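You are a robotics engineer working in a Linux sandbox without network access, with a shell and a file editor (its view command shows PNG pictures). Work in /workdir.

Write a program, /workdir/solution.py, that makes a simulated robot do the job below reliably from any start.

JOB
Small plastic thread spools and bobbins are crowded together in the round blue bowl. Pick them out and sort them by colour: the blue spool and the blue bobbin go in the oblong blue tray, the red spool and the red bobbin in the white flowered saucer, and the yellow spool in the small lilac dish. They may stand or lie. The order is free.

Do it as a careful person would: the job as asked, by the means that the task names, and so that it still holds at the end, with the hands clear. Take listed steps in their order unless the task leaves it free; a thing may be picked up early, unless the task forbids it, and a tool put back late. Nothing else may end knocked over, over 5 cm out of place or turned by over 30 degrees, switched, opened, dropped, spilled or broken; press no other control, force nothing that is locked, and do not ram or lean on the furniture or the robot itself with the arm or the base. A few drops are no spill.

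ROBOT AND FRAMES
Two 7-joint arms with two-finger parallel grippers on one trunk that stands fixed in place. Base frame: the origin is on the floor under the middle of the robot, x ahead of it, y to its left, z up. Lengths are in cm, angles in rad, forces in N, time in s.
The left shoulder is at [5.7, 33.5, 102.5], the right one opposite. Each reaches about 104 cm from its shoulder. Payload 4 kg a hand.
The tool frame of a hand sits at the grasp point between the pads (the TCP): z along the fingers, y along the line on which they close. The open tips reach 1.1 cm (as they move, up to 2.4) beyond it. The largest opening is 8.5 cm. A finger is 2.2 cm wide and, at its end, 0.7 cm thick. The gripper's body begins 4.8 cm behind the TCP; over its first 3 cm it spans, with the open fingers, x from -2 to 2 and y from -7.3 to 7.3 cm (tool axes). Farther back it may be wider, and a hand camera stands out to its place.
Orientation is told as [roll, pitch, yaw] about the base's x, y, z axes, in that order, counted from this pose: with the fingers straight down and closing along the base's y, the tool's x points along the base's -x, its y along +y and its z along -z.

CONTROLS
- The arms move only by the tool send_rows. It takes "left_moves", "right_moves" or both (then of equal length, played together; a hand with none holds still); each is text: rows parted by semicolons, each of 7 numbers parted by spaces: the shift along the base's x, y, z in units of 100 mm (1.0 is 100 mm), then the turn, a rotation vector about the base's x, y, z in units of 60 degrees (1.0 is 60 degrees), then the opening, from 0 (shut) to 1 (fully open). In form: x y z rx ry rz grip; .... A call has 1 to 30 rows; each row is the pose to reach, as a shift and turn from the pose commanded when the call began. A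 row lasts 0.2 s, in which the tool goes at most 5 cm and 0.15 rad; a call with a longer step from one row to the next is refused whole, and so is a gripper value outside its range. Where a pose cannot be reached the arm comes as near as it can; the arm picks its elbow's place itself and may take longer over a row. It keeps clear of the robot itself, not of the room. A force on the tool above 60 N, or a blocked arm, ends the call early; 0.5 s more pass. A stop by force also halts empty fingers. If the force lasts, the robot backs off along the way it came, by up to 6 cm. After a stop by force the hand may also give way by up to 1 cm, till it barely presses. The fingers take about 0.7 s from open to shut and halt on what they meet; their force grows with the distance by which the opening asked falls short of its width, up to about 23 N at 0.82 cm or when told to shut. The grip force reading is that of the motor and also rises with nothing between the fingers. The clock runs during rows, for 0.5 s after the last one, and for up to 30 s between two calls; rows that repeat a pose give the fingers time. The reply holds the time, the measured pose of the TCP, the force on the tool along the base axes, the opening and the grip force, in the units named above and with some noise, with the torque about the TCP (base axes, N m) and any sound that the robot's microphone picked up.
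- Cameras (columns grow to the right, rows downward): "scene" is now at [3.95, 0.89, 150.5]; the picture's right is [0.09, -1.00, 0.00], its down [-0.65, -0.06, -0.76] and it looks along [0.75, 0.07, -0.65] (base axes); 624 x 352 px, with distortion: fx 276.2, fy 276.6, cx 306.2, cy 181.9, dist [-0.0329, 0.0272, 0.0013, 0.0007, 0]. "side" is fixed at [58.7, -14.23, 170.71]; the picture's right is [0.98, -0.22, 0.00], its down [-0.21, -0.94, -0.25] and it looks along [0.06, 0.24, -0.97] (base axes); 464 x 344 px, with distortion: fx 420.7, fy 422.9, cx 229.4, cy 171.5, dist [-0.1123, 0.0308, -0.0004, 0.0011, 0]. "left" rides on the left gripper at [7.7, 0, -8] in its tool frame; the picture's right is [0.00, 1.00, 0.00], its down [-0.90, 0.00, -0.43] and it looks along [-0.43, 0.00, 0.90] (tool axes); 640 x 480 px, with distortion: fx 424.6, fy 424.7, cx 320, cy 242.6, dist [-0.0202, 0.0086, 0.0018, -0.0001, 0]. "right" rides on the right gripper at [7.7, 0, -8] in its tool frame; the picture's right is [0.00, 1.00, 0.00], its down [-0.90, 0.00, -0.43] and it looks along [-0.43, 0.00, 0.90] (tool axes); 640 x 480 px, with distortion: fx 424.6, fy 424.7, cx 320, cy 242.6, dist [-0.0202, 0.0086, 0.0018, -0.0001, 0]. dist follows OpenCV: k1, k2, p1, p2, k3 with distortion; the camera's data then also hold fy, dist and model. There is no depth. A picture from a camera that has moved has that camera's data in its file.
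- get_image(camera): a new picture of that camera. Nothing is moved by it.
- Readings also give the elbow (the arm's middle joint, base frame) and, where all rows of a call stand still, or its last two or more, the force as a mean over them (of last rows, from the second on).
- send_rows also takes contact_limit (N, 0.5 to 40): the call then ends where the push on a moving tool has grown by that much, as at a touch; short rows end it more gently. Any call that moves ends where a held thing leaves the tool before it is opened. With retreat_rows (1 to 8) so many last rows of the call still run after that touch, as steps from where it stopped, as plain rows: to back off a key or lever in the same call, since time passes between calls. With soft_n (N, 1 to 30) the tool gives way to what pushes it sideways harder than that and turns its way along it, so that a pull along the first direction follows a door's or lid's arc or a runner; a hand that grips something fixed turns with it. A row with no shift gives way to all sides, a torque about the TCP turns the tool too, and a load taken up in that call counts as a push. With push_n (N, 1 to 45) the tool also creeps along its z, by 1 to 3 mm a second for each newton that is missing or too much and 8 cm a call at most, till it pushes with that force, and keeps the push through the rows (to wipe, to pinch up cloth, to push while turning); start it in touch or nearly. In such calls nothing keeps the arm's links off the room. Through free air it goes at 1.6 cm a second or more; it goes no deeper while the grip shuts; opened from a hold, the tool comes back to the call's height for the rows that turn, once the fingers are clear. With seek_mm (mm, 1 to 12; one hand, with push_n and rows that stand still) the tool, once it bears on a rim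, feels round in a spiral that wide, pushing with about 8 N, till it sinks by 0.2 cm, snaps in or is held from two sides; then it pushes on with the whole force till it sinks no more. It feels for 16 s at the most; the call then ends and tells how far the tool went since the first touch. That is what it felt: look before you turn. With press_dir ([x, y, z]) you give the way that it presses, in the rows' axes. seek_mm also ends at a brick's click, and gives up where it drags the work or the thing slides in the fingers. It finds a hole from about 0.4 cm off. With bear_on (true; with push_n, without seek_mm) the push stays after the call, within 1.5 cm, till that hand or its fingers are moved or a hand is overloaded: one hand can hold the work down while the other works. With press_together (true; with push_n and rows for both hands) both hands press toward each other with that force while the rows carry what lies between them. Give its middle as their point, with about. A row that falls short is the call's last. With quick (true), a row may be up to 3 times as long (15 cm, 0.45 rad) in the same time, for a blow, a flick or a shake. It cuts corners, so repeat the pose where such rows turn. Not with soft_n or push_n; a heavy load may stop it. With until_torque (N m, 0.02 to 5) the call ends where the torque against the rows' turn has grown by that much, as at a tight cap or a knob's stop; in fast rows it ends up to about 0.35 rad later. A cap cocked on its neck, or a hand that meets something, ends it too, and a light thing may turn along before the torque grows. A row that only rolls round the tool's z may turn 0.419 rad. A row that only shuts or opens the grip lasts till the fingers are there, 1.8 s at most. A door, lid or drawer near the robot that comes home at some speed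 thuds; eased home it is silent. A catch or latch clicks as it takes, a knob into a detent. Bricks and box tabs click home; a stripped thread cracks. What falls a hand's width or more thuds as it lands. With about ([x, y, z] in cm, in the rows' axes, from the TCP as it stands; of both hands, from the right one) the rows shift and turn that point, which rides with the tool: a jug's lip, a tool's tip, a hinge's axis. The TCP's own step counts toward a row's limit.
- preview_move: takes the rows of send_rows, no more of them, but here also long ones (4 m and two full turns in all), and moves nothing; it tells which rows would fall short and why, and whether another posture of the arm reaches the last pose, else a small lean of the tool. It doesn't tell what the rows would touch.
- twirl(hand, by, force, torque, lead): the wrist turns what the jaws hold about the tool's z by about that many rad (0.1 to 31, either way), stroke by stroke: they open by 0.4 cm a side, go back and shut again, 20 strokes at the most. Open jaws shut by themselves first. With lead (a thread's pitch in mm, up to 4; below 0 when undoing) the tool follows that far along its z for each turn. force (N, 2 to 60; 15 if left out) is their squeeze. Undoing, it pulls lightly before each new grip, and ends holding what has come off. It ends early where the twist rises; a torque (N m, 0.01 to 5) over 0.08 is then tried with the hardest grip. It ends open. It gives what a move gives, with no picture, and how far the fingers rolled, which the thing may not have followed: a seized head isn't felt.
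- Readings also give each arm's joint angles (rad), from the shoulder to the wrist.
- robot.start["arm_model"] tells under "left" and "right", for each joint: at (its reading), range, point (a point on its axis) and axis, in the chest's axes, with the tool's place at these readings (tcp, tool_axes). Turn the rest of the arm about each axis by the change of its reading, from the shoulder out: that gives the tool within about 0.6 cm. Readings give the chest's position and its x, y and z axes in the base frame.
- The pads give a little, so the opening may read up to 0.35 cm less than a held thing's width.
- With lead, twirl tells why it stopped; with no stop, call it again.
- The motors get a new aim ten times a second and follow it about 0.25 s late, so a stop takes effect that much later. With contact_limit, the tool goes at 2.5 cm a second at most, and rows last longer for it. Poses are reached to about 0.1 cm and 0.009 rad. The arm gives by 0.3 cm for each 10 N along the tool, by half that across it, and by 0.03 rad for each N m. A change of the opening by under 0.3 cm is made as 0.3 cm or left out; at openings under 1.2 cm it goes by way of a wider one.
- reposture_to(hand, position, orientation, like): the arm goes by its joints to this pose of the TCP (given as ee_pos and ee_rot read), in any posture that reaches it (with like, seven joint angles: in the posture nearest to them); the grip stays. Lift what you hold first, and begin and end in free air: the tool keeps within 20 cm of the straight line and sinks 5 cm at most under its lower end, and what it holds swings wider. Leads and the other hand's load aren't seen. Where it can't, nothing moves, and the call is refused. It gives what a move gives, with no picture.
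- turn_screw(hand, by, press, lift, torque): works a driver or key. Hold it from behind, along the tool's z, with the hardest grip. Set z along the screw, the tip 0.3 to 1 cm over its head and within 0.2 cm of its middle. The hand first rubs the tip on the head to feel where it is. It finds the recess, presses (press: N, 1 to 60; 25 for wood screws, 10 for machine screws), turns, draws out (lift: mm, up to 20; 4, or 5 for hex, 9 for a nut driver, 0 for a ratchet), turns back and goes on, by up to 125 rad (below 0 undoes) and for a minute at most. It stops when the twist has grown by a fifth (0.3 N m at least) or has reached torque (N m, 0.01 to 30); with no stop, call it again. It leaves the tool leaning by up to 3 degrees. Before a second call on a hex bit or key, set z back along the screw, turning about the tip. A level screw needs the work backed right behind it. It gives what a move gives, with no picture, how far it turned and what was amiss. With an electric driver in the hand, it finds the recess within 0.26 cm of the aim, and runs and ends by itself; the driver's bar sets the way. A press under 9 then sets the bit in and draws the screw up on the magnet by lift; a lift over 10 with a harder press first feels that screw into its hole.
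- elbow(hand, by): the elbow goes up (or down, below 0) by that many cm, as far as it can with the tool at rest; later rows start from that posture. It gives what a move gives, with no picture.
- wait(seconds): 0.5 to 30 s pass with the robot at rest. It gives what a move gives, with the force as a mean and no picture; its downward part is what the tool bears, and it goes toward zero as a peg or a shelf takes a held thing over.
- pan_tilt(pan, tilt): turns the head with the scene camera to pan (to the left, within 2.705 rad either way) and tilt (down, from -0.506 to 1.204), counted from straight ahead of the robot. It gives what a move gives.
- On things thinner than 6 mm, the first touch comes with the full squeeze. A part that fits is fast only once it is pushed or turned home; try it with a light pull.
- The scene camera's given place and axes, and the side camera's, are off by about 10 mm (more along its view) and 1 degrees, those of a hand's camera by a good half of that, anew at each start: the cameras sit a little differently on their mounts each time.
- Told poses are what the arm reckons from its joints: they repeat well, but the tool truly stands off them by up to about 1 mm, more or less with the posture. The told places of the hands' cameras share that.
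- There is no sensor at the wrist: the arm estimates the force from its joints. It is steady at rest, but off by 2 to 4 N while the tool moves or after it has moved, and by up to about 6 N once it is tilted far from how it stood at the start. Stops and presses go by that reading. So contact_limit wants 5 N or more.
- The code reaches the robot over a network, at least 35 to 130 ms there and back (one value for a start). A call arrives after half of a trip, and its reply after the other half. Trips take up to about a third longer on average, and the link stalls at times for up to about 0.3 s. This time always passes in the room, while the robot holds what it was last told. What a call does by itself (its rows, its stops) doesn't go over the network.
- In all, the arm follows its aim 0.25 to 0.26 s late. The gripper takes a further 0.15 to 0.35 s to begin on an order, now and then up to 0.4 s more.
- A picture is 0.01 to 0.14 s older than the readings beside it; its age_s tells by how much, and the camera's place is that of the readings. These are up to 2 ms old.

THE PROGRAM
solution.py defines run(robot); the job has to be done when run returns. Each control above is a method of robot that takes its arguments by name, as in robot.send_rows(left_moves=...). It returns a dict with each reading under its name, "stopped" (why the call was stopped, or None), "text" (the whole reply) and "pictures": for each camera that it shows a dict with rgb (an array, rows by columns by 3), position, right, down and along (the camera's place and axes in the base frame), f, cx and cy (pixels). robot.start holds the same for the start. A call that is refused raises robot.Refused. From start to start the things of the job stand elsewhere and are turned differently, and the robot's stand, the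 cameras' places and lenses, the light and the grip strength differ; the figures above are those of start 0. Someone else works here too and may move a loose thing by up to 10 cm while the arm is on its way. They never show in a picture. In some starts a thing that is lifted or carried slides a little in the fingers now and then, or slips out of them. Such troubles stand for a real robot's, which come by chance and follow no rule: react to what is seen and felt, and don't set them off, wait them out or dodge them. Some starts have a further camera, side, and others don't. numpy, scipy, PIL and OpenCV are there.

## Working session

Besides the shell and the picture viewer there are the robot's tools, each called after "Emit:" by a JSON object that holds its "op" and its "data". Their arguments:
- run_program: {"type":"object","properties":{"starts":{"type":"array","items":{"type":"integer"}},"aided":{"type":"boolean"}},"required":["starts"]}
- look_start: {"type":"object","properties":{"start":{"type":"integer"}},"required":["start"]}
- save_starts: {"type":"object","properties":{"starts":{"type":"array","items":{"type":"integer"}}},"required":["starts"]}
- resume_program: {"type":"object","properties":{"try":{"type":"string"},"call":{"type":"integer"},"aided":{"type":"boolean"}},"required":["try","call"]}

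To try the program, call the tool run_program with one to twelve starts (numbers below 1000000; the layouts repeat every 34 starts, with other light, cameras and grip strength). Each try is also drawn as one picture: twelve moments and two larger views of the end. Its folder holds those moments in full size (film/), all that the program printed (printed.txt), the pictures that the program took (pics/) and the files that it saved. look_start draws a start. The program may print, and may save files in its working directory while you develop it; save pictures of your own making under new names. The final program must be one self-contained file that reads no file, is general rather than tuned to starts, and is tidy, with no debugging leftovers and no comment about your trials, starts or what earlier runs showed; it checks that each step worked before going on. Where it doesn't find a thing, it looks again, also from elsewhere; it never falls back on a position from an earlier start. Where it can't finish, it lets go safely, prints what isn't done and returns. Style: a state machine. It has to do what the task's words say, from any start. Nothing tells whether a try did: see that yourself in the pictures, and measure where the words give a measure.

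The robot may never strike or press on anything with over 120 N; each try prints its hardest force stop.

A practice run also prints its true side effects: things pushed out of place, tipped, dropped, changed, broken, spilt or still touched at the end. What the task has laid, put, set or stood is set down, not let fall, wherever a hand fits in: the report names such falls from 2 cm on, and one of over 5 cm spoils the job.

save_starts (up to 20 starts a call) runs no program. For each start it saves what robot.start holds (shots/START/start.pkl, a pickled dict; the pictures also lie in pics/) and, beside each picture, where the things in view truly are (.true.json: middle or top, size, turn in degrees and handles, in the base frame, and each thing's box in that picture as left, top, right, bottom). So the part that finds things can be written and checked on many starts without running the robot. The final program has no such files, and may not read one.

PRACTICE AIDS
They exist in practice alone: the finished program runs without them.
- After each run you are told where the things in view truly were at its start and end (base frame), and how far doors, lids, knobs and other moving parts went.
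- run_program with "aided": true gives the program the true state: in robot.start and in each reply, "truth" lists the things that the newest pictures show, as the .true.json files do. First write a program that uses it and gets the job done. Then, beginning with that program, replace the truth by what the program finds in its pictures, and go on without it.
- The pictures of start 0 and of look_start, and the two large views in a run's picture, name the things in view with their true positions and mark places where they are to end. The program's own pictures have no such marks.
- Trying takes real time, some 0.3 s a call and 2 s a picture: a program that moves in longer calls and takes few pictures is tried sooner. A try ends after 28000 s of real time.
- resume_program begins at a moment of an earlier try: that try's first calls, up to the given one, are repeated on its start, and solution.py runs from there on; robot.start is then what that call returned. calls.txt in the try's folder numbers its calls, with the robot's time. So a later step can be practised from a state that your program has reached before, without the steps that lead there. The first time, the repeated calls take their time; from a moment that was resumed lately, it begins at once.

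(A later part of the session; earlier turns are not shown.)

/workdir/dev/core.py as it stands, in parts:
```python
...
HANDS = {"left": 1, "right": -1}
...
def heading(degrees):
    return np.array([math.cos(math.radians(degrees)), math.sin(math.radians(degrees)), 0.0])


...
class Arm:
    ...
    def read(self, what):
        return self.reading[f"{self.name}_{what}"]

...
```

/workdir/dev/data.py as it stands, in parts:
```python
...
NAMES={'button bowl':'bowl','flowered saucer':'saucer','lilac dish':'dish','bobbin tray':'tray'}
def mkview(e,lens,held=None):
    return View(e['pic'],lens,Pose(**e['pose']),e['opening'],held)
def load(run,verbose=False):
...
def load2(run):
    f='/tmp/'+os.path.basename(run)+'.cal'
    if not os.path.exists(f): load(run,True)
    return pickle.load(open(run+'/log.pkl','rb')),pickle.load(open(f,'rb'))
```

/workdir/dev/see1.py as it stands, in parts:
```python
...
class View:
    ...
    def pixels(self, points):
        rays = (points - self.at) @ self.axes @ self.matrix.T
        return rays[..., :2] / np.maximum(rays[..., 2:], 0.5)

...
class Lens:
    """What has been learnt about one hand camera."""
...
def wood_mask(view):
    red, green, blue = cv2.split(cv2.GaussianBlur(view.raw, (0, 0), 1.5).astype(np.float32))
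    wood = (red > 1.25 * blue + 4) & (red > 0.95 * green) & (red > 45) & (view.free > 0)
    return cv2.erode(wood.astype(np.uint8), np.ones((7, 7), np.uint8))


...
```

```bash
cd /workdir; ls -la . dev runs; cat dev/core.py
```

```text
.:
total 52
drwxr-xr-x  7 agent agent  4096 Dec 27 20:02 .
drwxr-xr-x 22 root  root   4096 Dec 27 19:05 ..
drwxr-xr-x  2 agent agent  4096 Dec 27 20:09 dev
drwxr-xr-x  2 agent agent  4096 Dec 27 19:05 pics
drwxr-xr-x 18 agent agent  4096 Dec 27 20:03 runs
drwxr-xr-x 42 agent agent  4096 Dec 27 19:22 shots
-rw-r--r--  1 agent agent 22397 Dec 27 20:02 solution.py
drwxr-xr-x  3 agent agent  4096 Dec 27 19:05 start0

dev:
total 68
drwxr-xr-x 2 agent agent  4096 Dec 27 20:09 .
drwxr-xr-x 7 agent agent  4096 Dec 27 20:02 ..
-rw-r--r-- 1 agent agent  4873 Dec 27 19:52 aided.py
-rw-r--r-- 1 agent agent  1627 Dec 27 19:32 base.py
-rw-r--r-- 1 agent agent  4016 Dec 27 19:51 cal0.py
-rw-r--r-- 1 agent agent 17390 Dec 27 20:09 core.py
-rw-r--r-- 1 agent agent  1285 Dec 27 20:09 data.py
-rw-r--r-- 1 agent agent  1582 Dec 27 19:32 e1.py
-rw-r--r-- 1 agent agent  2328 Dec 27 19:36 e2.py
-rw-r--r-- 1 agent agent  1383 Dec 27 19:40 e3.py
-rw-r--r-- 1 agent agent  7255 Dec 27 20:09 see1.py

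runs:
total 72
drwxr-xr-x 18 agent agent 4096 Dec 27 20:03 .
drwxr-xr-x  7 agent agent 4096 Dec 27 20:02 ..
drwxr-xr-x  4 agent agent 4096 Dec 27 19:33 003_start0
drwxr-xr-x  4 agent agent 4096 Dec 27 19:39 004_start0
drwxr-xr-x  4 agent agent 4096 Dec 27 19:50 005_start0
drwxr-xr-x  4 agent agent 4096 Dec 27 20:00 006_start1
drwxr-xr-x  4 agent agent 4096 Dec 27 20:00 006_start10
drwxr-xr-x  4 agent agent 4096 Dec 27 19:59 006_start11
drwxr-xr-x  4 agent agent 4096 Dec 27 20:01 006_start12
drwxr-xr-x  4 agent agent 4096 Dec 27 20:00 006_start2
drwxr-xr-x  4 agent agent 4096 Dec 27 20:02 006_start3
drwxr-xr-x  4 agent agent 4096 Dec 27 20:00 006_start4
drwxr-xr-x  4 agent agent 4096 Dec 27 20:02 006_start5
drwxr-xr-x  4 agent agent 4096 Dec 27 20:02 006_start6
drwxr-xr-x  4 agent agent 4096 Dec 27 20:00 006_start7
drwxr-xr-x  4 agent agent 4096 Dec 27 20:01 006_start8
drwxr-xr-x  4 agent agent 4096 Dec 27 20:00 006_start9
drwxr-xr-x  4 agent agent 4096 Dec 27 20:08 007_start7
import itertools
import math
from dataclasses import dataclass, field

import cv2
import numpy as np
from scipy.ndimage import distance_transform_edt
from scipy.optimize import least_squares
from scipy.spatial.transform import Rotation

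# Lengths are in cm, angles in degrees, places in the base frame.
UP = np.array([0.0, 0.0, 1.0])
HANDS = {"left": 1, "right": -1}
JOBS = [("spool", "blue", "tray"), ("spool", "red", "saucer"), ("spool", "yellow", "dish"),
        ("bobbin", "red", "saucer"), ("bobbin", "blue", "tray")]

FULL_OPENING = 8.5
WRIST_TO_TCP = 31.0
WRIST_REACH = 71.8
CAMERA_AT = np.array([7.7, 0.0, -8.0])
CAMERA_PITCH = 25.5

REEL_SIZE = {"spool": (1.35, 5.5), "bobbin": (1.0, 1.2)}  # radius, length
# A vessel is a wall swept round a core: a point for the round ones, a rectangle for the tray.
# The wall is given as (distance from the core, height over the table), from the floor outward.
VESSEL_CORE = {"bowl": (0, 0), "saucer": (0, 0), "dish": (0, 0), "tray": (4.5, 2.5)}
VESSEL_WALL = {
    "bowl": [(4.9, 0.4), (5.1, 0.6), (5.45, 1.6), (5.65, 2.4), (6.0, 3.3), (6.4, 3.3)],
    "saucer": [(4.0, 0.6), (5.5, 1.3), (7.2, 2.8), (7.4, 2.8)],
    "dish": [(2.4, 0.4), (2.7, 0.6), (3.0, 2.1), (3.45, 2.1)],
    "tray": [(0.5, 0.2), (0.7, 1.6), (1.0, 1.6)],
}


# ------------------------------------------------------------------ geometry

def unit(v):
    return v / np.linalg.norm(v)


def heading(degrees):
    return np.array([math.cos(math.radians(degrees)), math.sin(math.radians(degrees)), 0.0])


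def bearing_of(v):
    return math.degrees(math.atan2(v[1], v[0]))


def wrap(degrees):
    return (degrees + 180.0) % 360.0 - 180.0


def across(axis):
    """Two unit vectors square to an axis and to each other; the first one is level."""
    u = unit(np.cross(UP, axis)) if abs(axis[2]) < 0.9999 else np.array([1.0, 0.0, 0.0])
    return u, np.cross(axis, u)


@dataclass
class Pose:
    """A tool pose. The camera's side faces `bearing`, and the fingers lean that way by `lean`."""
    at: np.ndarray
    bearing: float
    lean: float
    roll: float = 0.0

    @property
    def axes(self):
        turn = Rotation.from_euler("ZXY", [self.bearing, self.roll, -self.lean], degrees=True)
        return turn.as_matrix() * [1, -1, -1]

    def shifted(self, by):
        return Pose(self.at + by, self.bearing, self.lean, self.roll)

    def at_height(self, z):
        return self.shifted((z - self.at[2]) * UP)

    def toward(self, other, t):
        return Pose(self.at + t * (other.at - self.at),
                    self.bearing + t * (other.bearing - self.bearing),
                    self.lean + t * (other.lean - self.lean),
                    self.roll + t * (other.roll - self.roll))

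    def place(self, points):
        return self.at + points @ self.axes.T


def tip_reach(opening):
    """How far the fingertips stand beyond the TCP; they swing on a 5.75 cm link."""
    return math.sqrt(5.75 ** 2 - (opening / 2 - 0.55) ** 2) - 3.3


def gripper_points(opening):
    """Points on the outline of both fingers and of the camera, in the tool frame."""
    sections = [(0, 0.7, 1.1), (0.5, 0.7, 1.1), (1.0, 1.25, 1.1), (1.7, 1.4, 1.1), (2.4, 1.6, 1.1),
                (3.1, 1.9, 1.2), (3.8, 2.3, 1.4), (4.6, 3.2, 1.8), (5.4, 4.2, 2.0), (6.5, 4.6, 2.0)]
    points = [(x * wide, side * (opening / 2 + y * thick), tip_reach(opening) - back)
              for back, thick, wide in sections for side in (-1, 1)
              for x in (-1, 0, 1) for y in (0, 0.5, 1)]
    points += [CAMERA_AT + (x, y, 1.5) for x in (-2.5, 2.5) for y in (-2.5, 2.5)]
    return np.array(points)


@dataclass(eq=False)
class Reel:
    """A spool or a bobbin."""
    kind: str
    centre: np.ndarray
    axis: np.ndarray
    colour: str = None

    @property
    def radius(self):
        return REEL_SIZE[self.kind][0]

    @property
    def length(self):
        return REEL_SIZE[self.kind][1]

    @property
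    def upright(self):
        return abs(self.axis[2]) > 0.8

    @property
    def half_height(self):
        rise = min(1.0, abs(self.axis[2]))
        return self.length / 2 * rise + self.radius * math.sqrt(1 - rise ** 2)

    def ring(self, along, radius, count=24):
        u, v = across(self.axis)
        angles = np.linspace(0, 2 * np.pi, count, endpoint=False)[:, None]
        return self.centre + along * self.axis + radius * (np.cos(angles) * u + np.sin(angles) * v)

    def points(self):
        levels = np.linspace(-0.5, 0.5, 5 if self.kind == "spool" else 2) * self.length
        return np.vstack([self.ring(level, self.radius, 12) for level in levels])

    def distance(self, points):
        offset = points - self.centre
        along = offset @ self.axis
        out = np.sqrt(np.maximum((offset ** 2).sum(-1) - along ** 2, 0)) - self.radius
        past = np.abs(along) - self.length / 2
        return np.hypot(np.maximum(out, 0), np.maximum(past, 0)) + np.minimum(np.maximum(out, past), 0)


def wall_field(wall, cell=0.05, size=260):
    """Signed distance to a wall's cross-section, by distance from the core and by height."""
    out, height = np.mgrid[:size, :size] * cell
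    radii, heights = zip(*wall)
    solid = (out >= radii[0]) & (out <= radii[-1]) & (height <= np.interp(out, radii, heights))
    return (distance_transform_edt(~solid) - distance_transform_edt(solid)) * cell, cell


WALL_FIELD = {name: wall_field(wall) for name, wall in VESSEL_WALL.items()}


@dataclass(eq=False)
class Vessel:
    """The bowl, the saucer, the dish or the tray; `foot` is its middle on the table."""
    name: str
    foot: np.ndarray
    yaw: float = 0.0

    @property
    def wall(self):
        return VESSEL_WALL[self.name]

    @property
    def floor(self):
        return self.foot[2] + self.wall[0][1]

    def from_core(self, points):
        offset = points - self.foot
        length, width = VESSEL_CORE[self.name]
        return np.hypot(np.maximum(np.abs(offset @ heading(self.yaw)) - length, 0),
                        np.maximum(np.abs(offset @ heading(self.yaw + 90)) - width, 0))

    def holds(self, point):
        return self.from_core(point) < self.wall[-2][0]

    def distance(self, points):
        table, cell = WALL_FIELD[self.name]
        index = np.stack([self.from_core(points), points[..., 2] - self.foot[2]]) / cell
        return table[tuple(np.clip(np.rint(index).astype(int), 0, len(table) - 1))]

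    def spots(self):
        """Places on the flat floor where a reel may be put."""
        if self.name == "dish":
            local = [(0.0, 0.0)]
        elif self.name == "tray":
            local = [(a, b) for a in (-3.2, -2.4, -1.2, 0, 1.2, 2.4, 3.2) for b in (-1.2, 0, 1.2)]
        else:
            local = [(0.0, 0.0)] + [r * heading(a)[:2] for r in (1.2, 2.3) for a in range(0, 360, 45)]
        return [np.r_[(self.foot + a * heading(self.yaw) + b * heading(self.yaw + 90))[:2], self.floor]
                for a, b in local]


@dataclass
class World:
    """What the robot believes to be on the table."""
    table: float = None
    vessels: dict = field(default_factory=dict)
    reels: list = field(default_factory=list)

    def vessel_under(self, point):
        return next((v for v in self.vessels.values() if v.holds(point)), None)

    def ground(self, point):
        vessel = self.vessel_under(point)
        return vessel.floor if vessel else self.table

    def clearance(self, points, skip=None):
        """The least distance from points (the last but one axis) to any wall or reel."""
        gap = np.full(points.shape[:-2], 5.0)
        for thing in [*self.vessels.values(), *self.reels]:
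            if thing is not skip:
                gap = np.minimum(gap, thing.distance(points).min(-1))
        return gap


# ------------------------------------------------------------------ planning

@dataclass
class Grip:
    """A way to hold a reel: the tool's pose and the opening with which it comes and goes."""
    pose: Pose
    opening: float
    clearance: float
    cost: float


class Planner:
    """Chooses one hand's poses for picking, carrying and setting down."""

    def __init__(self, world, shoulder):
        self.world = world
        self.shoulder = shoulder

    def outward(self, point):
        return bearing_of(point - self.shoulder)

    def reaches(self, pose, lift=0.0):
        wrist = pose.at - WRIST_TO_TCP * pose.axes[:, 2] + lift * UP
        return 30.0 < np.linalg.norm(wrist - self.shoulder) < WRIST_REACH

    def viewpoint(self, target, distance, slant=0.0, swing=0.0):
        """A pose whose camera looks at a target, slanted outward and swung round it."""
        bearing = self.outward(target) + swing
        for more in range(0, 45, 3):
            along = heading(bearing) * math.sin(math.radians(slant + more)) \
                - UP * math.cos(math.radians(slant + more))
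            pose = Pose(np.zeros(3), bearing, CAMERA_PITCH + slant + more)
            pose.at = target - distance * along - pose.place(CAMERA_AT)
            pose = pose.at_height(max(pose.at[2], self.world.table + 10.0))
            if self.reaches(pose):
                return pose
        return None

    def swept_clearance(self, points, skip=None):
        """Clearance of points that come straight down to where they are."""
        return float(self.world.clearance(np.vstack([points, points + 0.8 * UP, points + 1.8 * UP]), skip))

    def grasp_attitudes(self, reel):
        u, v = across(reel.axis)
        outward = self.outward(reel.centre)
        for angle in np.radians(np.arange(0, 360, 10)):
            closing = math.cos(angle) * u + math.sin(angle) * v
            swing = wrap(bearing_of(closing) + 90 - outward)
            if abs(closing[2]) < 0.4 and abs(swing) <= 100:
                for lean in range(0, 50, 5):
                    yield Pose(np.zeros(3), outward + swing, lean, -math.degrees(math.asin(closing[2])))

    def grasp(self, reel, vessel):
        """The best grip on a reel from which this hand can also set it down in a vessel."""
        width = 2 * reel.radius
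        tall = reel.kind == "spool" and reel.upright
        ground = self.world.ground(reel.centre)
        margins = (1.5, 0.9) if reel.kind == "spool" else (0.9, 0.6)
        shut = gripper_points(width)
        best, can_deliver = None, {}
        for pose in self.grasp_attitudes(reel):
            fingers = pose.axes[:, 2]
            for along in (1.1, 1.7) if tall else (0.0,):
                pose = Pose(reel.centre + along * np.sign(reel.axis[2]) * reel.axis
                            - fingers * (tip_reach(width) - (1.6 if tall else 1.1)),
                            pose.bearing, pose.lean, pose.roll)
                sunk = ground + 0.18 - pose.place(shut)[:, 2].min()
                pose = pose.shifted(fingers * max(sunk, 0) / fingers[2])
                bite = (pose.at - reel.centre) @ fingers + tip_reach(width)
                if (not tall and bite < (-0.2 if reel.upright else 0.3)) or not self.reaches(pose, 7.0):
                    continue
                held = self.in_hand(reel, pose)
                key = tuple(np.round(held.axis, 2))
                if key not in can_deliver:
                    can_deliver[key] = any(self.reaches(p, 7.0) for p in
                                           self.release_poses(held, [vessel.foot + 0.5 * UP], (0,)))
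                if not can_deliver[key]:
                    continue
                for margin in margins:
                    gap = self.swept_clearance(pose.place(gripper_points(width + margin)), reel)
                    room = min(gap, margin / 2 + 0.15)
                    cost = (-10 * room - min(gap, 1.0) + along
                            + (0.02 if tall else 0.06) * pose.lean + 0.06 * abs(pose.roll)
                            + 0.006 * abs(pose.bearing - self.outward(reel.centre)))
                    if best is None or cost < best.cost:
                        best = Grip(pose, width + margin, gap, cost)
        return best

    @staticmethod
    def in_hand(reel, pose):
        """The reel in the frame of a tool at this pose, its axis pointing along the fingers."""
        axis = reel.axis @ pose.axes
        return Reel(reel.kind, (reel.centre - pose.at) @ pose.axes,
                    axis if axis[2] > 0 else -axis, reel.colour)

    def release_poses(self, held, spots, swings):
        """Poses in which the held reel stands on a spot or, failing that, lies on it."""
        slope = -math.degrees(math.atan2(held.axis[0], held.axis[2]))
        if -12 <= slope <= 52:
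            lean, rolls, rise = slope, (0,), held.length / 2
        else:
            lean, rolls, rise = np.clip((slope + 110) % 180 - 20, -12, 52), (0, -12, 12), held.radius
        for spot in spots:
            for swing in swings:
                for roll in rolls:
                    pose = Pose(np.zeros(3), self.outward(spot) + swing, lean, roll)
                    yield pose.shifted(spot + rise * UP - pose.place(held.centre))

    def release(self, held, vessel, leave_room):
        """The best pose for setting the held reel down in a vessel."""
        body = held.points()
        width = 2 * held.radius
        best = None
        for pose in self.release_poses(held, vessel.spots(), range(-90, 91, 15)):
            if not self.reaches(pose, 7.0):
                continue
            off_middle = np.linalg.norm((pose.place(held.centre) - vessel.foot)[:2])
            for margin in (1.2, 0.7):
                gap = self.swept_clearance(pose.place(np.vstack([gripper_points(width + margin), body])))
                cost = (-10 * min(gap, 0.8) - min(gap, 1.6) - margin + 0.1 * abs(pose.roll)
                        + (0.8 * abs(off_middle - 2.4) if leave_room else 0.15 * off_middle)
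                        + 0.006 * abs(pose.bearing - self.outward(pose.at)))
                if best is None or cost < best.cost:
                    best = Grip(pose, width + margin, gap, cost)
        return best

    def carry_height(self, start, end, points):
        """The lowest TCP height at which tool points pass over everything between two poses."""
        count = 2 + int(np.linalg.norm(end.at - start.at) + abs(end.bearing - start.bearing) / 10)
        path = np.vstack([start.toward(end, t).at_height(0).place(points) for t in np.linspace(0, 1, count)])
        height = self.world.table + 4.0 - path[:, 2].min()
        while self.world.clearance(path + height * UP) < 0.8:
            height += 0.25
        return height


# ------------------------------------------------------------------ motion

class Arm:
    """One arm: moves it between poses and keeps its commanded pose."""

    def __init__(self, robot, name, world):
        self.robot, self.name = robot, name
        self.reading = robot.start
        model = robot.start["arm_model"][name]
        self.planner = Planner(world, np.add(model["point"][1], robot.start["chest position"]))
        self.opening = self.measured_opening
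        self.mount = np.zeros(6)
        self.pose = Pose(np.array(self.read("ee_pos")), 0.0, 0.0)
        last_joint = math.degrees(self.read("joint angles")[6])
        self.pose.bearing = self.planner.outward(self.pose.at) - HANDS[name] * last_joint
        self.pose = self.measured_pose()

    def read(self, what):
        return self.reading[f"{self.name}_{what}"]

    @property
    def measured_opening(self):
        return self.read("opening")

    def measured_pose(self):
        axes = Rotation.from_euler("xyz", self.read("ee_rot")).as_matrix() * [-1, 1, -1]
        bearing, roll, pitch = Rotation.from_matrix(axes * [1, -1, -1]).as_euler("ZXY", degrees=True)
        bearing = self.pose.bearing + wrap(bearing - self.pose.bearing)
        return Pose(np.array(self.read("ee_pos")), bearing, -pitch, roll)

    def follow(self, poses, opening=None, step=3.5, rest=0, **options):
        """Goes through poses in straight lines. Returns why it stopped short, or None."""
        if opening is not None:
            self.opening = opening
        path, last = [], self.pose
        for pose in poses:
            turn = math.hypot(pose.bearing - last.bearing, abs(pose.lean - last.lean) + abs(pose.roll - last.roll))
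            count = max(1, math.ceil(np.linalg.norm(pose.at - last.at) / step), math.ceil(turn / 7.0))
            path += [last.toward(pose, (i + 1) / count) for i in range(count)]
            last = pose
        path += [last] * rest
        for first in range(0, len(path), 24):
            part = path[first:first + 24]
            self.reading = self.robot.send_rows(**{f"{self.name}_moves": self.rows(part)}, **options)
            self.pose = part[-1]
            measured = self.measured_pose()
            missed = np.linalg.norm(measured.at - self.pose.at) > 0.6
            if self.reading["stopped"] or missed:
                self.pose = measured
                return self.reading["stopped"] or "the arm fell short"
        return None

    def rows(self, poses):
        grip = min(1.0, self.opening / FULL_OPENING)
        rows = []
        for pose in poses:
            turn = Rotation.from_matrix(pose.axes @ self.pose.axes.T).as_rotvec(degrees=True)
            rows.append(" ".join(f"{n:.5f}" for n in [*(pose.at - self.pose.at) / 10, *turn / 60, grip]))
        return "; ".join(rows)

    def set_opening(self, opening):
        return self.follow([self.pose], opening, rest=2)
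```

```bash
cd /workdir; cat dev/see1.py; cat dev/aided.py; cat dev/data.py
```

```text
# ------------------------------------------------------------------ pictures

class View:
    """One picture of a hand camera, freed of distortion, with the means to measure in it."""

    def __init__(self, picture, lens, tool, opening, held=None):
        self.lens = lens
        self.matrix = np.array([[picture["f"], 0, picture["cx"]],
                                [0, picture.get("fy", picture["f"]), picture["cy"]], [0, 0, 1]])
        self.raw = cv2.undistort(picture["rgb"], self.matrix, np.array(picture.get("dist", np.zeros(5))))
        self.told_axes = np.array([picture["right"], picture["down"], picture["along"]]).T
        self.told_at = np.array(picture["position"])
        self.tool = tool
        self.remount(lens.mount)
        self.free = np.ones(self.raw.shape[:2], np.uint8)
        fingers = gripper_points(opening)[:-4]
        for part in (fingers[fingers[:, 1] > 0], fingers[fingers[:, 1] <= 0]):
            self.block(tool.place(part), 10 if lens.calibrated else 35)
        if held is not None:
            self.block(tool.place(held.points()), 14)
        self.free[[0, 1, -2, -1]] = self.free[:, [0, 1, -2, -1]] = 0

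    def remount(self, mount):
        """Applies a turn and a shift of the camera on its mount."""
        self.axes = self.told_axes @ Rotation.from_rotvec(mount[:3]).as_matrix()
        self.at = self.told_at + self.told_axes @ mount[3:6]

    def block(self, points, margin):
        hull = cv2.convexHull(np.clip(self.pixels(points), -2000, 2000).astype(np.int32))
        cv2.fillConvexPoly(self.free, hull, 0)
        cv2.polylines(self.free, [hull], True, 0, 2 * margin)

    def pixels(self, points):
        rays = (points - self.at) @ self.axes @ self.matrix.T
        return rays[..., :2] / np.maximum(rays[..., 2:], 0.5)

    def on_level(self, pixels, height):
        rays = np.c_[pixels, np.ones(len(pixels))] @ np.linalg.inv(self.matrix).T @ self.axes.T
        return self.at + rays * ((height - self.at[2]) / rays[:, 2:])

    def from_above(self, image, chart):
        """An image as it would look from straight above if everything lay on the chart's level."""
        to_rays = np.column_stack([chart.cell * np.eye(3)[:, :2], chart.corner - self.at])
        return cv2.warpPerspective(image, self.matrix @ self.axes.T @ to_rays, (chart.size, chart.size),
                                   flags=cv2.INTER_LINEAR | cv2.WARP_INVERSE_MAP)


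@dataclass
class Lens:
    """What has been learnt about one hand camera."""
    mount: np.ndarray = field(default_factory=lambda: np.zeros(6))
    calibrated: bool = False


class Chart:
    """A square grid on a level plane; columns run along x and rows along y."""

    def __init__(self, middle, width, cell):
        self.cell, self.size = cell, int(width / cell)
        self.corner = middle - np.array([width / 2, width / 2, 0])

    def point(self, column, row):
        return self.corner + np.array([column, row, 0]) * self.cell


# ------------------------------------------------------------------ calibration on the table's grain

def wood_mask(view):
    red, green, blue = cv2.split(cv2.GaussianBlur(view.raw, (0, 0), 1.5).astype(np.float32))
    wood = (red > 1.25 * blue + 4) & (red > 0.95 * green) & (red > 45) & (view.free > 0)
    return cv2.erode(wood.astype(np.uint8), np.ones((7, 7), np.uint8))


def grain(view, chart):
    """The fine pattern of the bare table top from above, and where it is valid."""
    mask = wood_mask(view).astype(np.float32)
    shade = view.from_above(np.log(view.raw.mean(2, dtype=np.float32) + 10) * mask, chart)
    weight = view.from_above(mask, chart)
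    fine, coarse = (cv2.GaussianBlur(shade, (0, 0), s) / (cv2.GaussianBlur(weight, (0, 0), s) + 1e-4)
                    for s in (1.0, 4.0))
    return (fine - coarse) * (weight > 0.99), weight > 0.99


def table_height(first, second):
    """The level on which the grain of two views coincides, or None."""
    lowest_camera = min(first.at[2], second.at[2])
    best, height = 0.25, None
    for level in np.arange(lowest_camera - 65, lowest_camera - 15, 0.4):
        middle = sum(v.on_level(v.matrix[None, :2, 2], level)[0] for v in (first, second)) / 2
        chart = Chart(middle, 45, 0.2)
        (a, valid_a), (b, valid_b) = grain(first, chart), grain(second, chart)
        both = valid_a & valid_b
        if both.sum() > 2000:
            match = cv2.matchTemplate(a * both, (b * both)[2:-2, 2:-2], cv2.TM_CCORR_NORMED).max()
            if match > best:
                best, height = match, level
    return height


def grain_matches(first, second, chart, reach, half=20):
    """Pairs of chart points at which two charts of the grain show the same patch."""
    pairs = []
    span = half + reach
    for row in range(span, chart.size - span, 24):
        for column in range(span, chart.size - span, 24):
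            patch = np.s_[row - half:row + half + 1, column - half:column + half + 1]
            if min(first[1][patch].mean(), second[1][patch].mean()) < 0.85:
                continue
            window = second[0][row - span:row + span + 1, column - span:column + span + 1]
            score = cv2.matchTemplate(window, first[0][patch], cv2.TM_CCOEFF_NORMED)
            r, c = np.unravel_index(score.argmax(), score.shape)
            if score[r, c] < 0.65 or min(r, c) == 0 or max(r, c) == 2 * reach:
                continue
            s = score[r - 1:r + 2, c - 1:c + 2]
            twist = (s[2, 2] + s[0, 0] - s[2, 0] - s[0, 2]) / 4
            curve = np.array([[s[1, 2] + s[1, 0] - 2 * s[1, 1], twist], [twist, s[2, 1] + s[0, 1] - 2 * s[1, 1]]])
            if np.linalg.eigvalsh(curve)[1] < -0.006:
                fine = np.linalg.solve(curve, [s[1, 0] - s[1, 2], s[0, 1] - s[2, 1]]) / 2
                pairs.append((chart.point(column, row),
                              chart.point(column + c - reach + fine[0], row + r - reach + fine[1])))
    return np.array(pairs)


def calibrate(views, middle):
    """Finds the camera's mount and the table's height from the grain seen in several views.

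    Returns both, or None if the views do not agree well enough.
    """
    guess = np.r_[np.zeros(6), middle[2]]
    for reach in (24, 5):
        chart = Chart(np.r_[middle[:2], guess[6]], 56, 0.1)
        for view in views:
            view.remount(guess)
        grains = [grain(view, chart) for view in views]
        links = []
        for i, j in itertools.combinations(range(len(views)), 2):
            pairs = grain_matches(grains[i], grains[j], chart, reach)
            if len(pairs) >= 3:
                links.append((views[i], views[i].pixels(pairs[:, 0]), views[j], views[j].pixels(pairs[:, 1])))
        if len(links) < len(views):
            return None

        def misfit(x):
            for view in views:
                view.remount(x)
            gaps = [(a.on_level(in_a, x[6]) - b.on_level(in_b, x[6]))[:, :2].ravel() * min(1, 4 / len(in_a) ** 0.5)
                    for a, in_a, b, in_b in links]
            return np.concatenate([*gaps, 3 * x[:3], 0.05 * x[3:6]])

        guess = least_squares(misfit, guess, loss="soft_l1", f_scale=0.05, x_scale=[0.01] * 3 + [0.5] * 4).x
    return (guess[:6], guess[6]) if np.median(np.abs(misfit(guess))) < 0.08 else None

import pickle
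def run(robot):
    W=World(75.0); arms={h:Arm(robot,h,W) for h in HANDS}; log=[]
    NAMES={'button bowl':'bowl','flowered saucer':'saucer','lilac dish':'dish','bobbin tray':'tray'}
    cols={}
    def look(a,tag):
        r=robot.get_image(camera=a.name)
        log.append(dict(hand=a.name,tag=tag,pic=r['pictures'][a.name],truth=r['truth'],pose=a.measured_pose().__dict__,opening=a.measured_opening,time=a.reading['time']))
        reels=[]
        for t in r['truth']:
            if 'centre' not in t: continue
            c=np.array(t['centre'])
            if t['name'] in NAMES:
                n=NAMES[t['name']]
                if n in W.vessels and np.linalg.norm(W.vessels[n].foot[:2]-c[:2])>.25: print('MOVED',n,W.vessels[n].foot,c,t['yaw'],tag,a.reading['time'])
                W.vessels[n]=Vessel(n,np.r_[c[:2],75.],t['yaw']+90)
            elif t['name'] in('thread spool','wound bobbin'):
                reels.append((t['name'].split()[1],c,t))
        return reels
    def go(a,poses,*x,**k):
        s=a.follow(poses,*x,**k)
        if s and 'as much as' not in s: print('STOP',a.reading['time'],s,a.pose.at)
        snd=[l for l in a.reading['text'].split('\n') if not l.startswith(('left','right','chest','head','time','stopped'))]
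        if snd: print('TEXT',a.reading['time'],snd)
        return s
    def park(a): go(a,[a.pose.at_height(max(a.pose.at[2],90)),Pose(np.array([50,30*HANDS[a.name],102.]),0,10)])
    for a in arms.values(): park(a)
    for h in ('left','right'):
        a=arms[h]; s=HANDS[h]
        for y in (24,6):
            go(a,[Pose(np.array([62,y*s,104.]),-s*15,32)],rest=2); R=look(a,'survey')
        B=W.vessels['bowl'].foot+2*UP
        for d,sl,sw in ((26,0,60),(26,0,-60),(24,28,0)):
            go(a,[a.planner.viewpoint(B,d,sl,sw)],rest=2); R=look(a,'cal')
        if h=='left': park(a)
    def update(R,held=None):
        new=[]
        for k,c,t in R:
            if held is not None and np.linalg.norm(c-held)<3: continue
            old=[r for r in W.reels if r.kind==k and np.linalg.norm(r.centre-c)<1.2]
            if old: old[0].centre=c
            else:
                print('NEW',k,t); new.append(Reel(k,c,UP.copy()))
        return new
    W.reels=update(R)
    b=W.vessels['bowl'].foot
    for r in W.reels:
        d=r.centre-b
        r.colour='green' if np.linalg.norm(d[:2])>7 else 'yellow' if d[0]>2 else 'red' if d[1]>0 else 'blue'
    cur=arms['right']
    for kind,col,dest in JOBS:
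        reel=[r for r in W.reels if r.kind==kind and r.colour==col][0]
        pl={h:a.planner.grasp(reel,W.vessels[dest]) for h,a in arms.items()}
        h=min((h for h in pl if pl[h]),key=lambda h:pl[h].cost); a=arms[h]
        if a is not cur: park(cur); cur=a
        go(a,[a.pose.at_height(max(a.pose.at[2],86)),a.planner.viewpoint(reel.centre,22)],rest=2); R=look(a,'look')
        if update(R): break
        g=a.planner.grasp(reel,W.vessels[dest]); print(kind,col,h,g)
        hz=a.planner.carry_height(g.pose,g.pose,gripper_points(g.opening))
        go(a,[g.pose.at_height(max(hz,a.pose.at[2])),g.pose.at_height(hz)],g.opening,rest=2); R=look(a,'hover')
        if update(R): break
        if go(a,[g.pose],step=.8,contact_limit=6): print('early'); break
        a.set_opening(0); print('grip',a.measured_opening,a.read('grip_force'))
        held=a.planner.in_hand(reel,g.pose); W.reels.remove(reel)
        p=a.planner.release(held,W.vessels[dest],kind=='spool' and dest!='dish'); print('   rel',p)
        z=a.planner.carry_height(g.pose,p.pose,np.vstack([held.points(),gripper_points(2*held.radius)]))
        s=go(a,[g.pose.at_height(z)],step=1.5,rest=1); R=look(a,'held')
        print('   held off',[(c-a.pose.place(held.centre)).round(1) for k,c,t in R if np.linalg.norm(c-a.pose.place(held.centre))<2.5],a.measured_opening)
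        if not s: s=go(a,[p.pose.at_height(z)],step=2,rest=2); R=look(a,'over')
        print('   held off',[(c-a.pose.place(held.centre)).round(1) for k,c,t in R if np.linalg.norm(c-a.pose.place(held.centre))<2.5],a.measured_opening)
        if not s:
            p=a.planner.release(held,W.vessels[dest],kind=='spool' and dest!='dish')
            s=go(a,[p.pose.at_height(z),p.pose.shifted(1.2*UP)],step=1.5)
        if not s: s=go(a,[p.pose.shifted(-.6*UP)],step=.2,contact_limit=5); print('   touch',(a.pose.at-p.pose.at).round(2))
        a.set_opening(p.opening)
        go(a,[a.pose.at_height(86)],step=1.5,rest=1); R=look(a,'placed')
        reel.centre=p.pose.place(held.centre); W.reels.append(reel)
        if update(R): break
    for c in [t.foot for t in W.vessels.values()]:
        a=arms['left' if c[1]>10 else 'right']
        if a is not cur: park(cur); cur=a
        go(a,[a.pose.at_height(max(a.pose.at[2],86)),a.planner.viewpoint(c+UP,26,12)],8.5,rest=2); look(a,'final')
    park(cur)
    pickle.dump(log,open('log.pkl','wb'))
import pickle,os,sys,glob,time
src=''.join(open('/workdir/dev/'+f).read() for f in os.environ.get('PARTS','core.py see1.py').split())
exec(compile(src,'parts','exec'))
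NAMES={'button bowl':'bowl','flowered saucer':'saucer','lilac dish':'dish','bobbin tray':'tray'}
def mkview(e,lens,held=None):
    return View(e['pic'],lens,Pose(**e['pose']),e['opening'],held)
def load(run,verbose=False):
    L=pickle.load(open(run+'/log.pkl','rb')); cf=run+'/cal.pkl'
    if os.path.exists(cf) and not verbose: C=pickle.load(open(cf,'rb'))
    else:
        C={}
        for h in HANDS:
            lens=Lens(); t=time.time()
            vs=[mkview(e,lens) for e in L if e['hand']==h and e['tag'] in('survey','cal')]
            z=table_height(vs[0],vs[1]); t1=time.time()-t
            mid=vs[2].on_level(vs[2].matrix[None,:2,2],z)[0]
            r=calibrate(vs,mid); C[h]=r
            if verbose: print(run,h,round(z,1),r and (np.degrees(r[0][:3]).round(2),r[0][3:].round(2),round(r[1],2)),round(t1,1),round(time.time()-t-t1,1))
        pickle.dump(C,open('/tmp/'+os.path.basename(run)+'.cal','wb'))
    return L,C
def load2(run):
    f='/tmp/'+os.path.basename(run)+'.cal'
    if not os.path.exists(f): load(run,True)
    return pickle.load(open(run+'/log.pkl','rb')),pickle.load(open(f,'rb'))
```

```bash
cd /workdir; mkdir -p /tmp/v; cat > /tmp/mont.py <<'E'
exec(open('/workdir/dev/data.py').read())
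run=sys.argv[1]; L=pickle.load(open(run+'/log.pkl','rb'))
print([(i,e['hand'][0],e['tag']) for i,e in enumerate(L)])
idx=[int(a) for a in sys.argv[2:]]
ims=[L[i]['pic']['rgb'].copy() for i in idx]
for i,im in zip(idx,ims): cv2.putText(im,f"{i} {L[i]['hand']} {L[i]['tag']}",(5,20),0,.7,(255,255,0),2)
while len(ims)%3: ims.append(ims[0]*0)
cv2.imwrite('/tmp/v/m.png',np.vstack([np.hstack(ims[i:i+3]) for i in range(0,len(ims),3)])[...,::-1])
E
python3 /tmp/mont.py runs/006_start1 0 1 2 5 6 7 10 11 12; ls /tmp/*.cal
```

```text
[(0, 'l', 'survey'), (1, 'l', 'survey'), (2, 'l', 'cal'), (3, 'l', 'cal'), (4, 'l', 'cal'), (5, 'r', 'survey'), (6, 'r', 'survey'), (7, 'r', 'cal'), (8, 'r', 'cal'), (9, 'r', 'cal'), (10, 'r', 'look'), (11, 'r', 'hover'), (12, 'r', 'held'), (13, 'r', 'over'), (14, 'r', 'placed'), (15, 'l', 'look'), (16, 'l', 'hover'), (17, 'l', 'held'), (18, 'l', 'over'), (19, 'l', 'placed'), (20, 'r', 'look'), (21, 'r', 'hover'), (22, 'r', 'held'), (23, 'r', 'over'), (24, 'r', 'placed'), (25, 'r', 'look'), (26, 'r', 'hover'), (27, 'r', 'held'), (28, 'r', 'over'), (29, 'r', 'placed'), (30, 'l', 'final'), (31, 'r', 'final'), (32, 'r', 'final'), (33, 'r', 'final')]
/tmp/006_start1.cal
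/tmp/006_start10.cal
/tmp/006_start11.cal
/tmp/006_start12.cal
/tmp/006_start2.cal
/tmp/006_start3.cal
/tmp/006_start4.cal
/tmp/006_start5.cal
/tmp/006_start6.cal
/tmp/006_start7.cal
/tmp/006_start8.cal
/tmp/006_start9.cal
```

View /tmp/v/m.png

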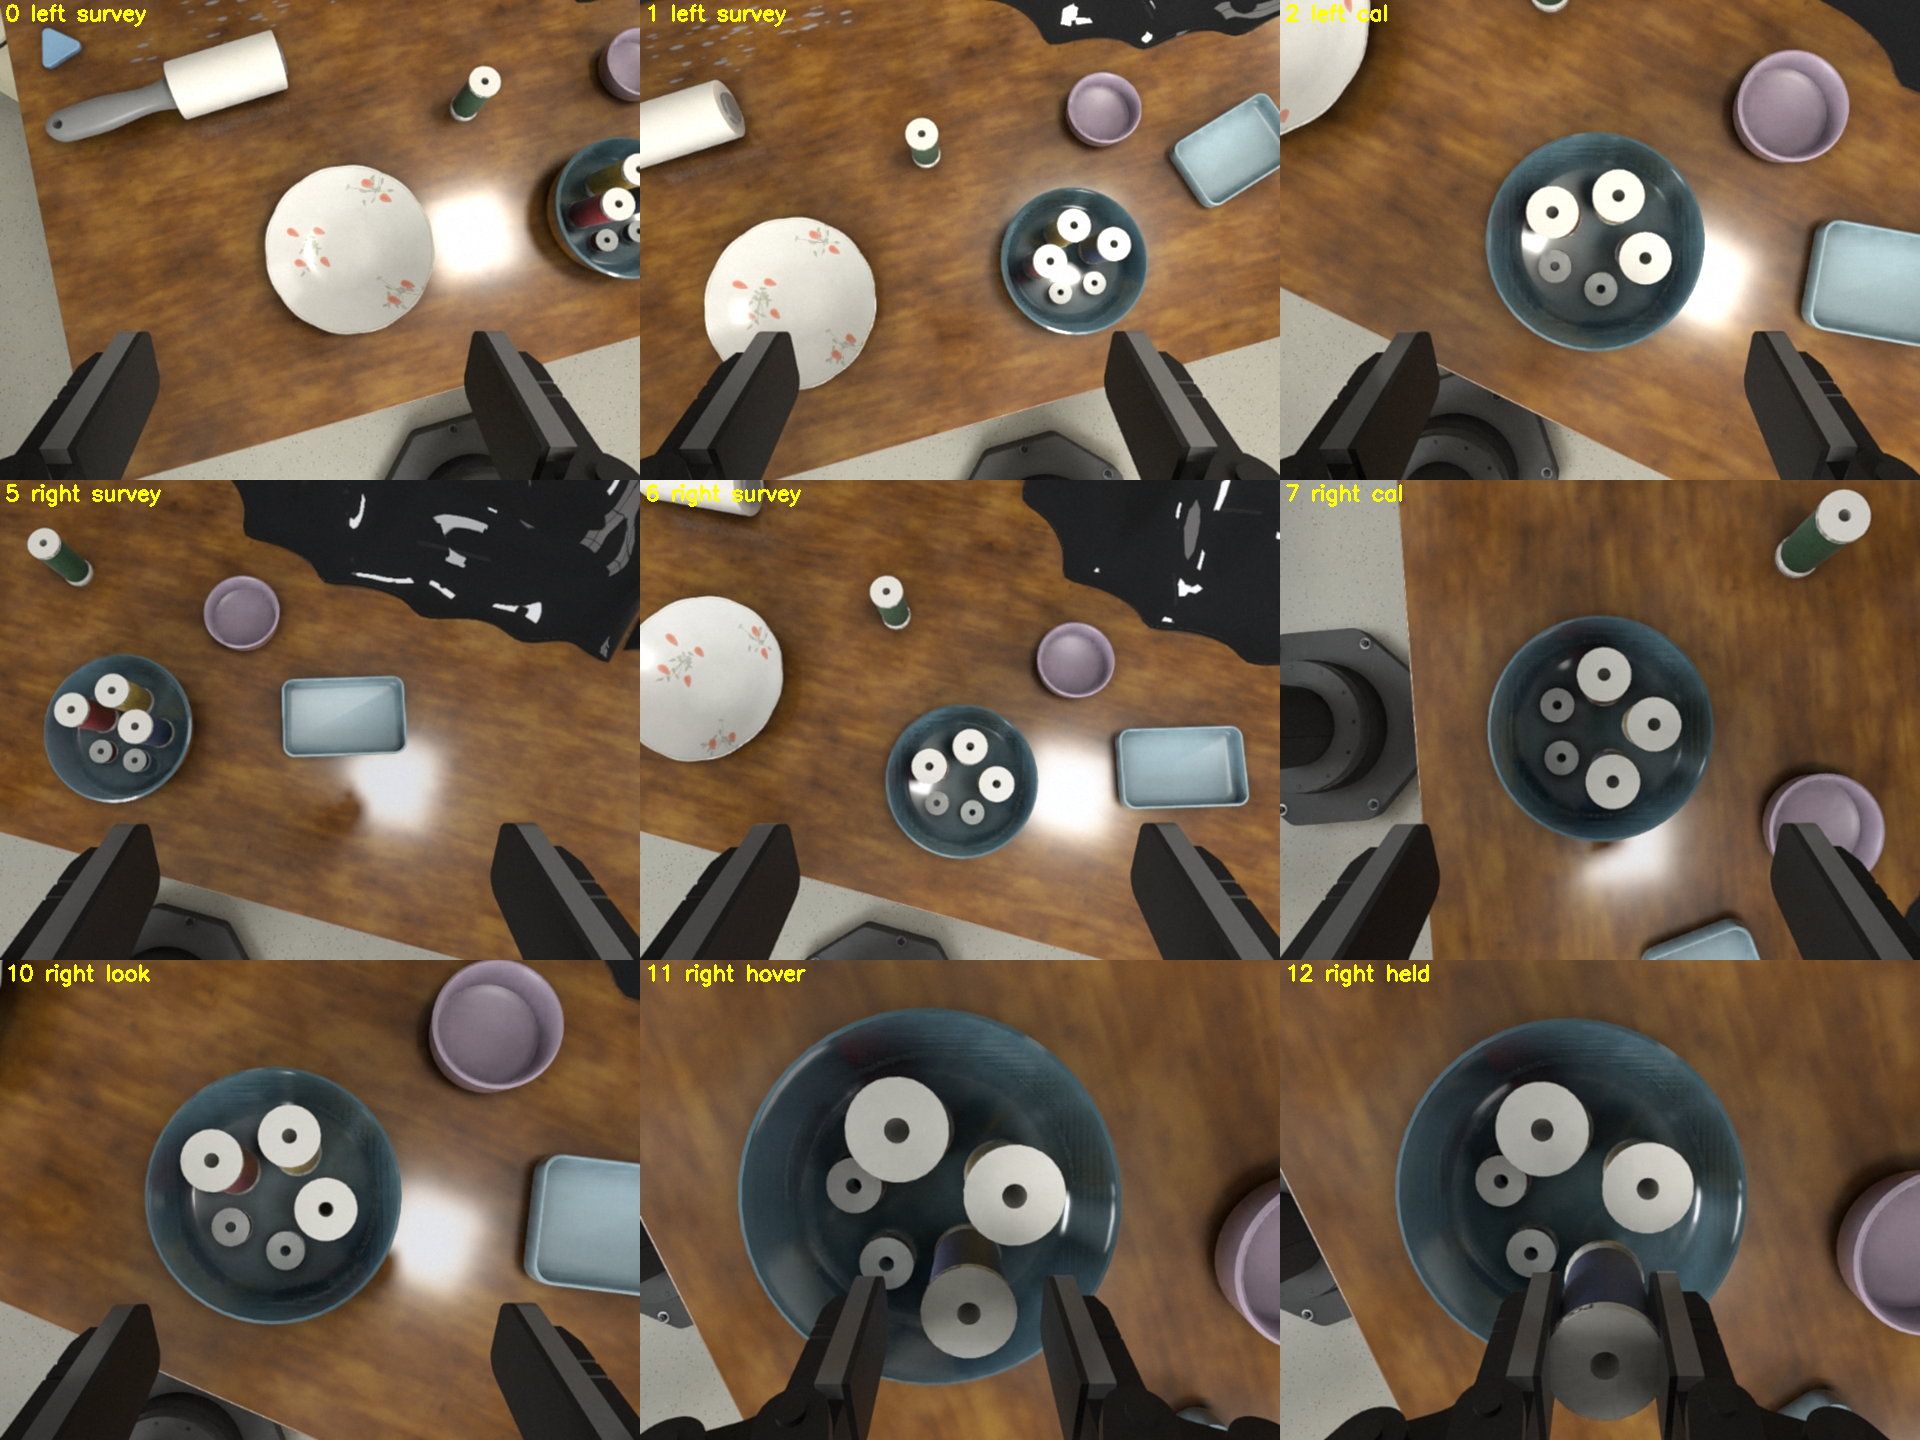

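```bash
cd /workdir; cat > /tmp/col.py <<'E'
exec(open('/workdir/dev/data.py').read())
np.set_printoptions(precision=2,suppress=True,linewidth=200)
for s in range(1,13):
    L,C=load2(f'runs/006_start{s}')
    for h in HANDS:
        lens=Lens(C[h][0],True)
        out=[]
        e=[e for e in L if e['hand']==h and e['tag']=='survey'][1]
        v=mkview(e,lens)
        w=np.median(v.raw[wood_mask(v)>0],0)
        o={}
        for t in e['truth']:
            if t['name'] in NAMES:
                n=NAMES[t['name']]; r={'bowl':5.5,'saucer':3,'dish':2,'tray':2}[n]; z={'bowl':77,'saucer':75.6,'dish':75.4,'tray':75.2}[n]
                P=np.array([np.r_[t['centre'][:2],z]+r*heading(a) for a in range(0,360,10)])
                px=v.pixels(P).round().astype(int); ok=(px>=0).all(1)&(px<[640,480]).all(1)
                px=px[ok]; px=px[v.free[px[:,1],px[:,0]]>0]
                if len(px)>5: o[n]=np.median(v.raw[px[:,1],px[:,0]],0).astype(int)
        print(s,h[0],w.astype(int),(w/w[1]),{k:list(map(int,x)) for k,x in o.items()})
E
python3 /tmp/col.py
```

```text
Traceback (most recent call last):
  File "/tmp/col.py", line 15, in <module>
    P=np.array([np.r_[t['centre'][:2],z]+r*heading(a) for a in range(0,360,10)])
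                      ~^^^^^^^^^^
KeyError: 'centre'
```

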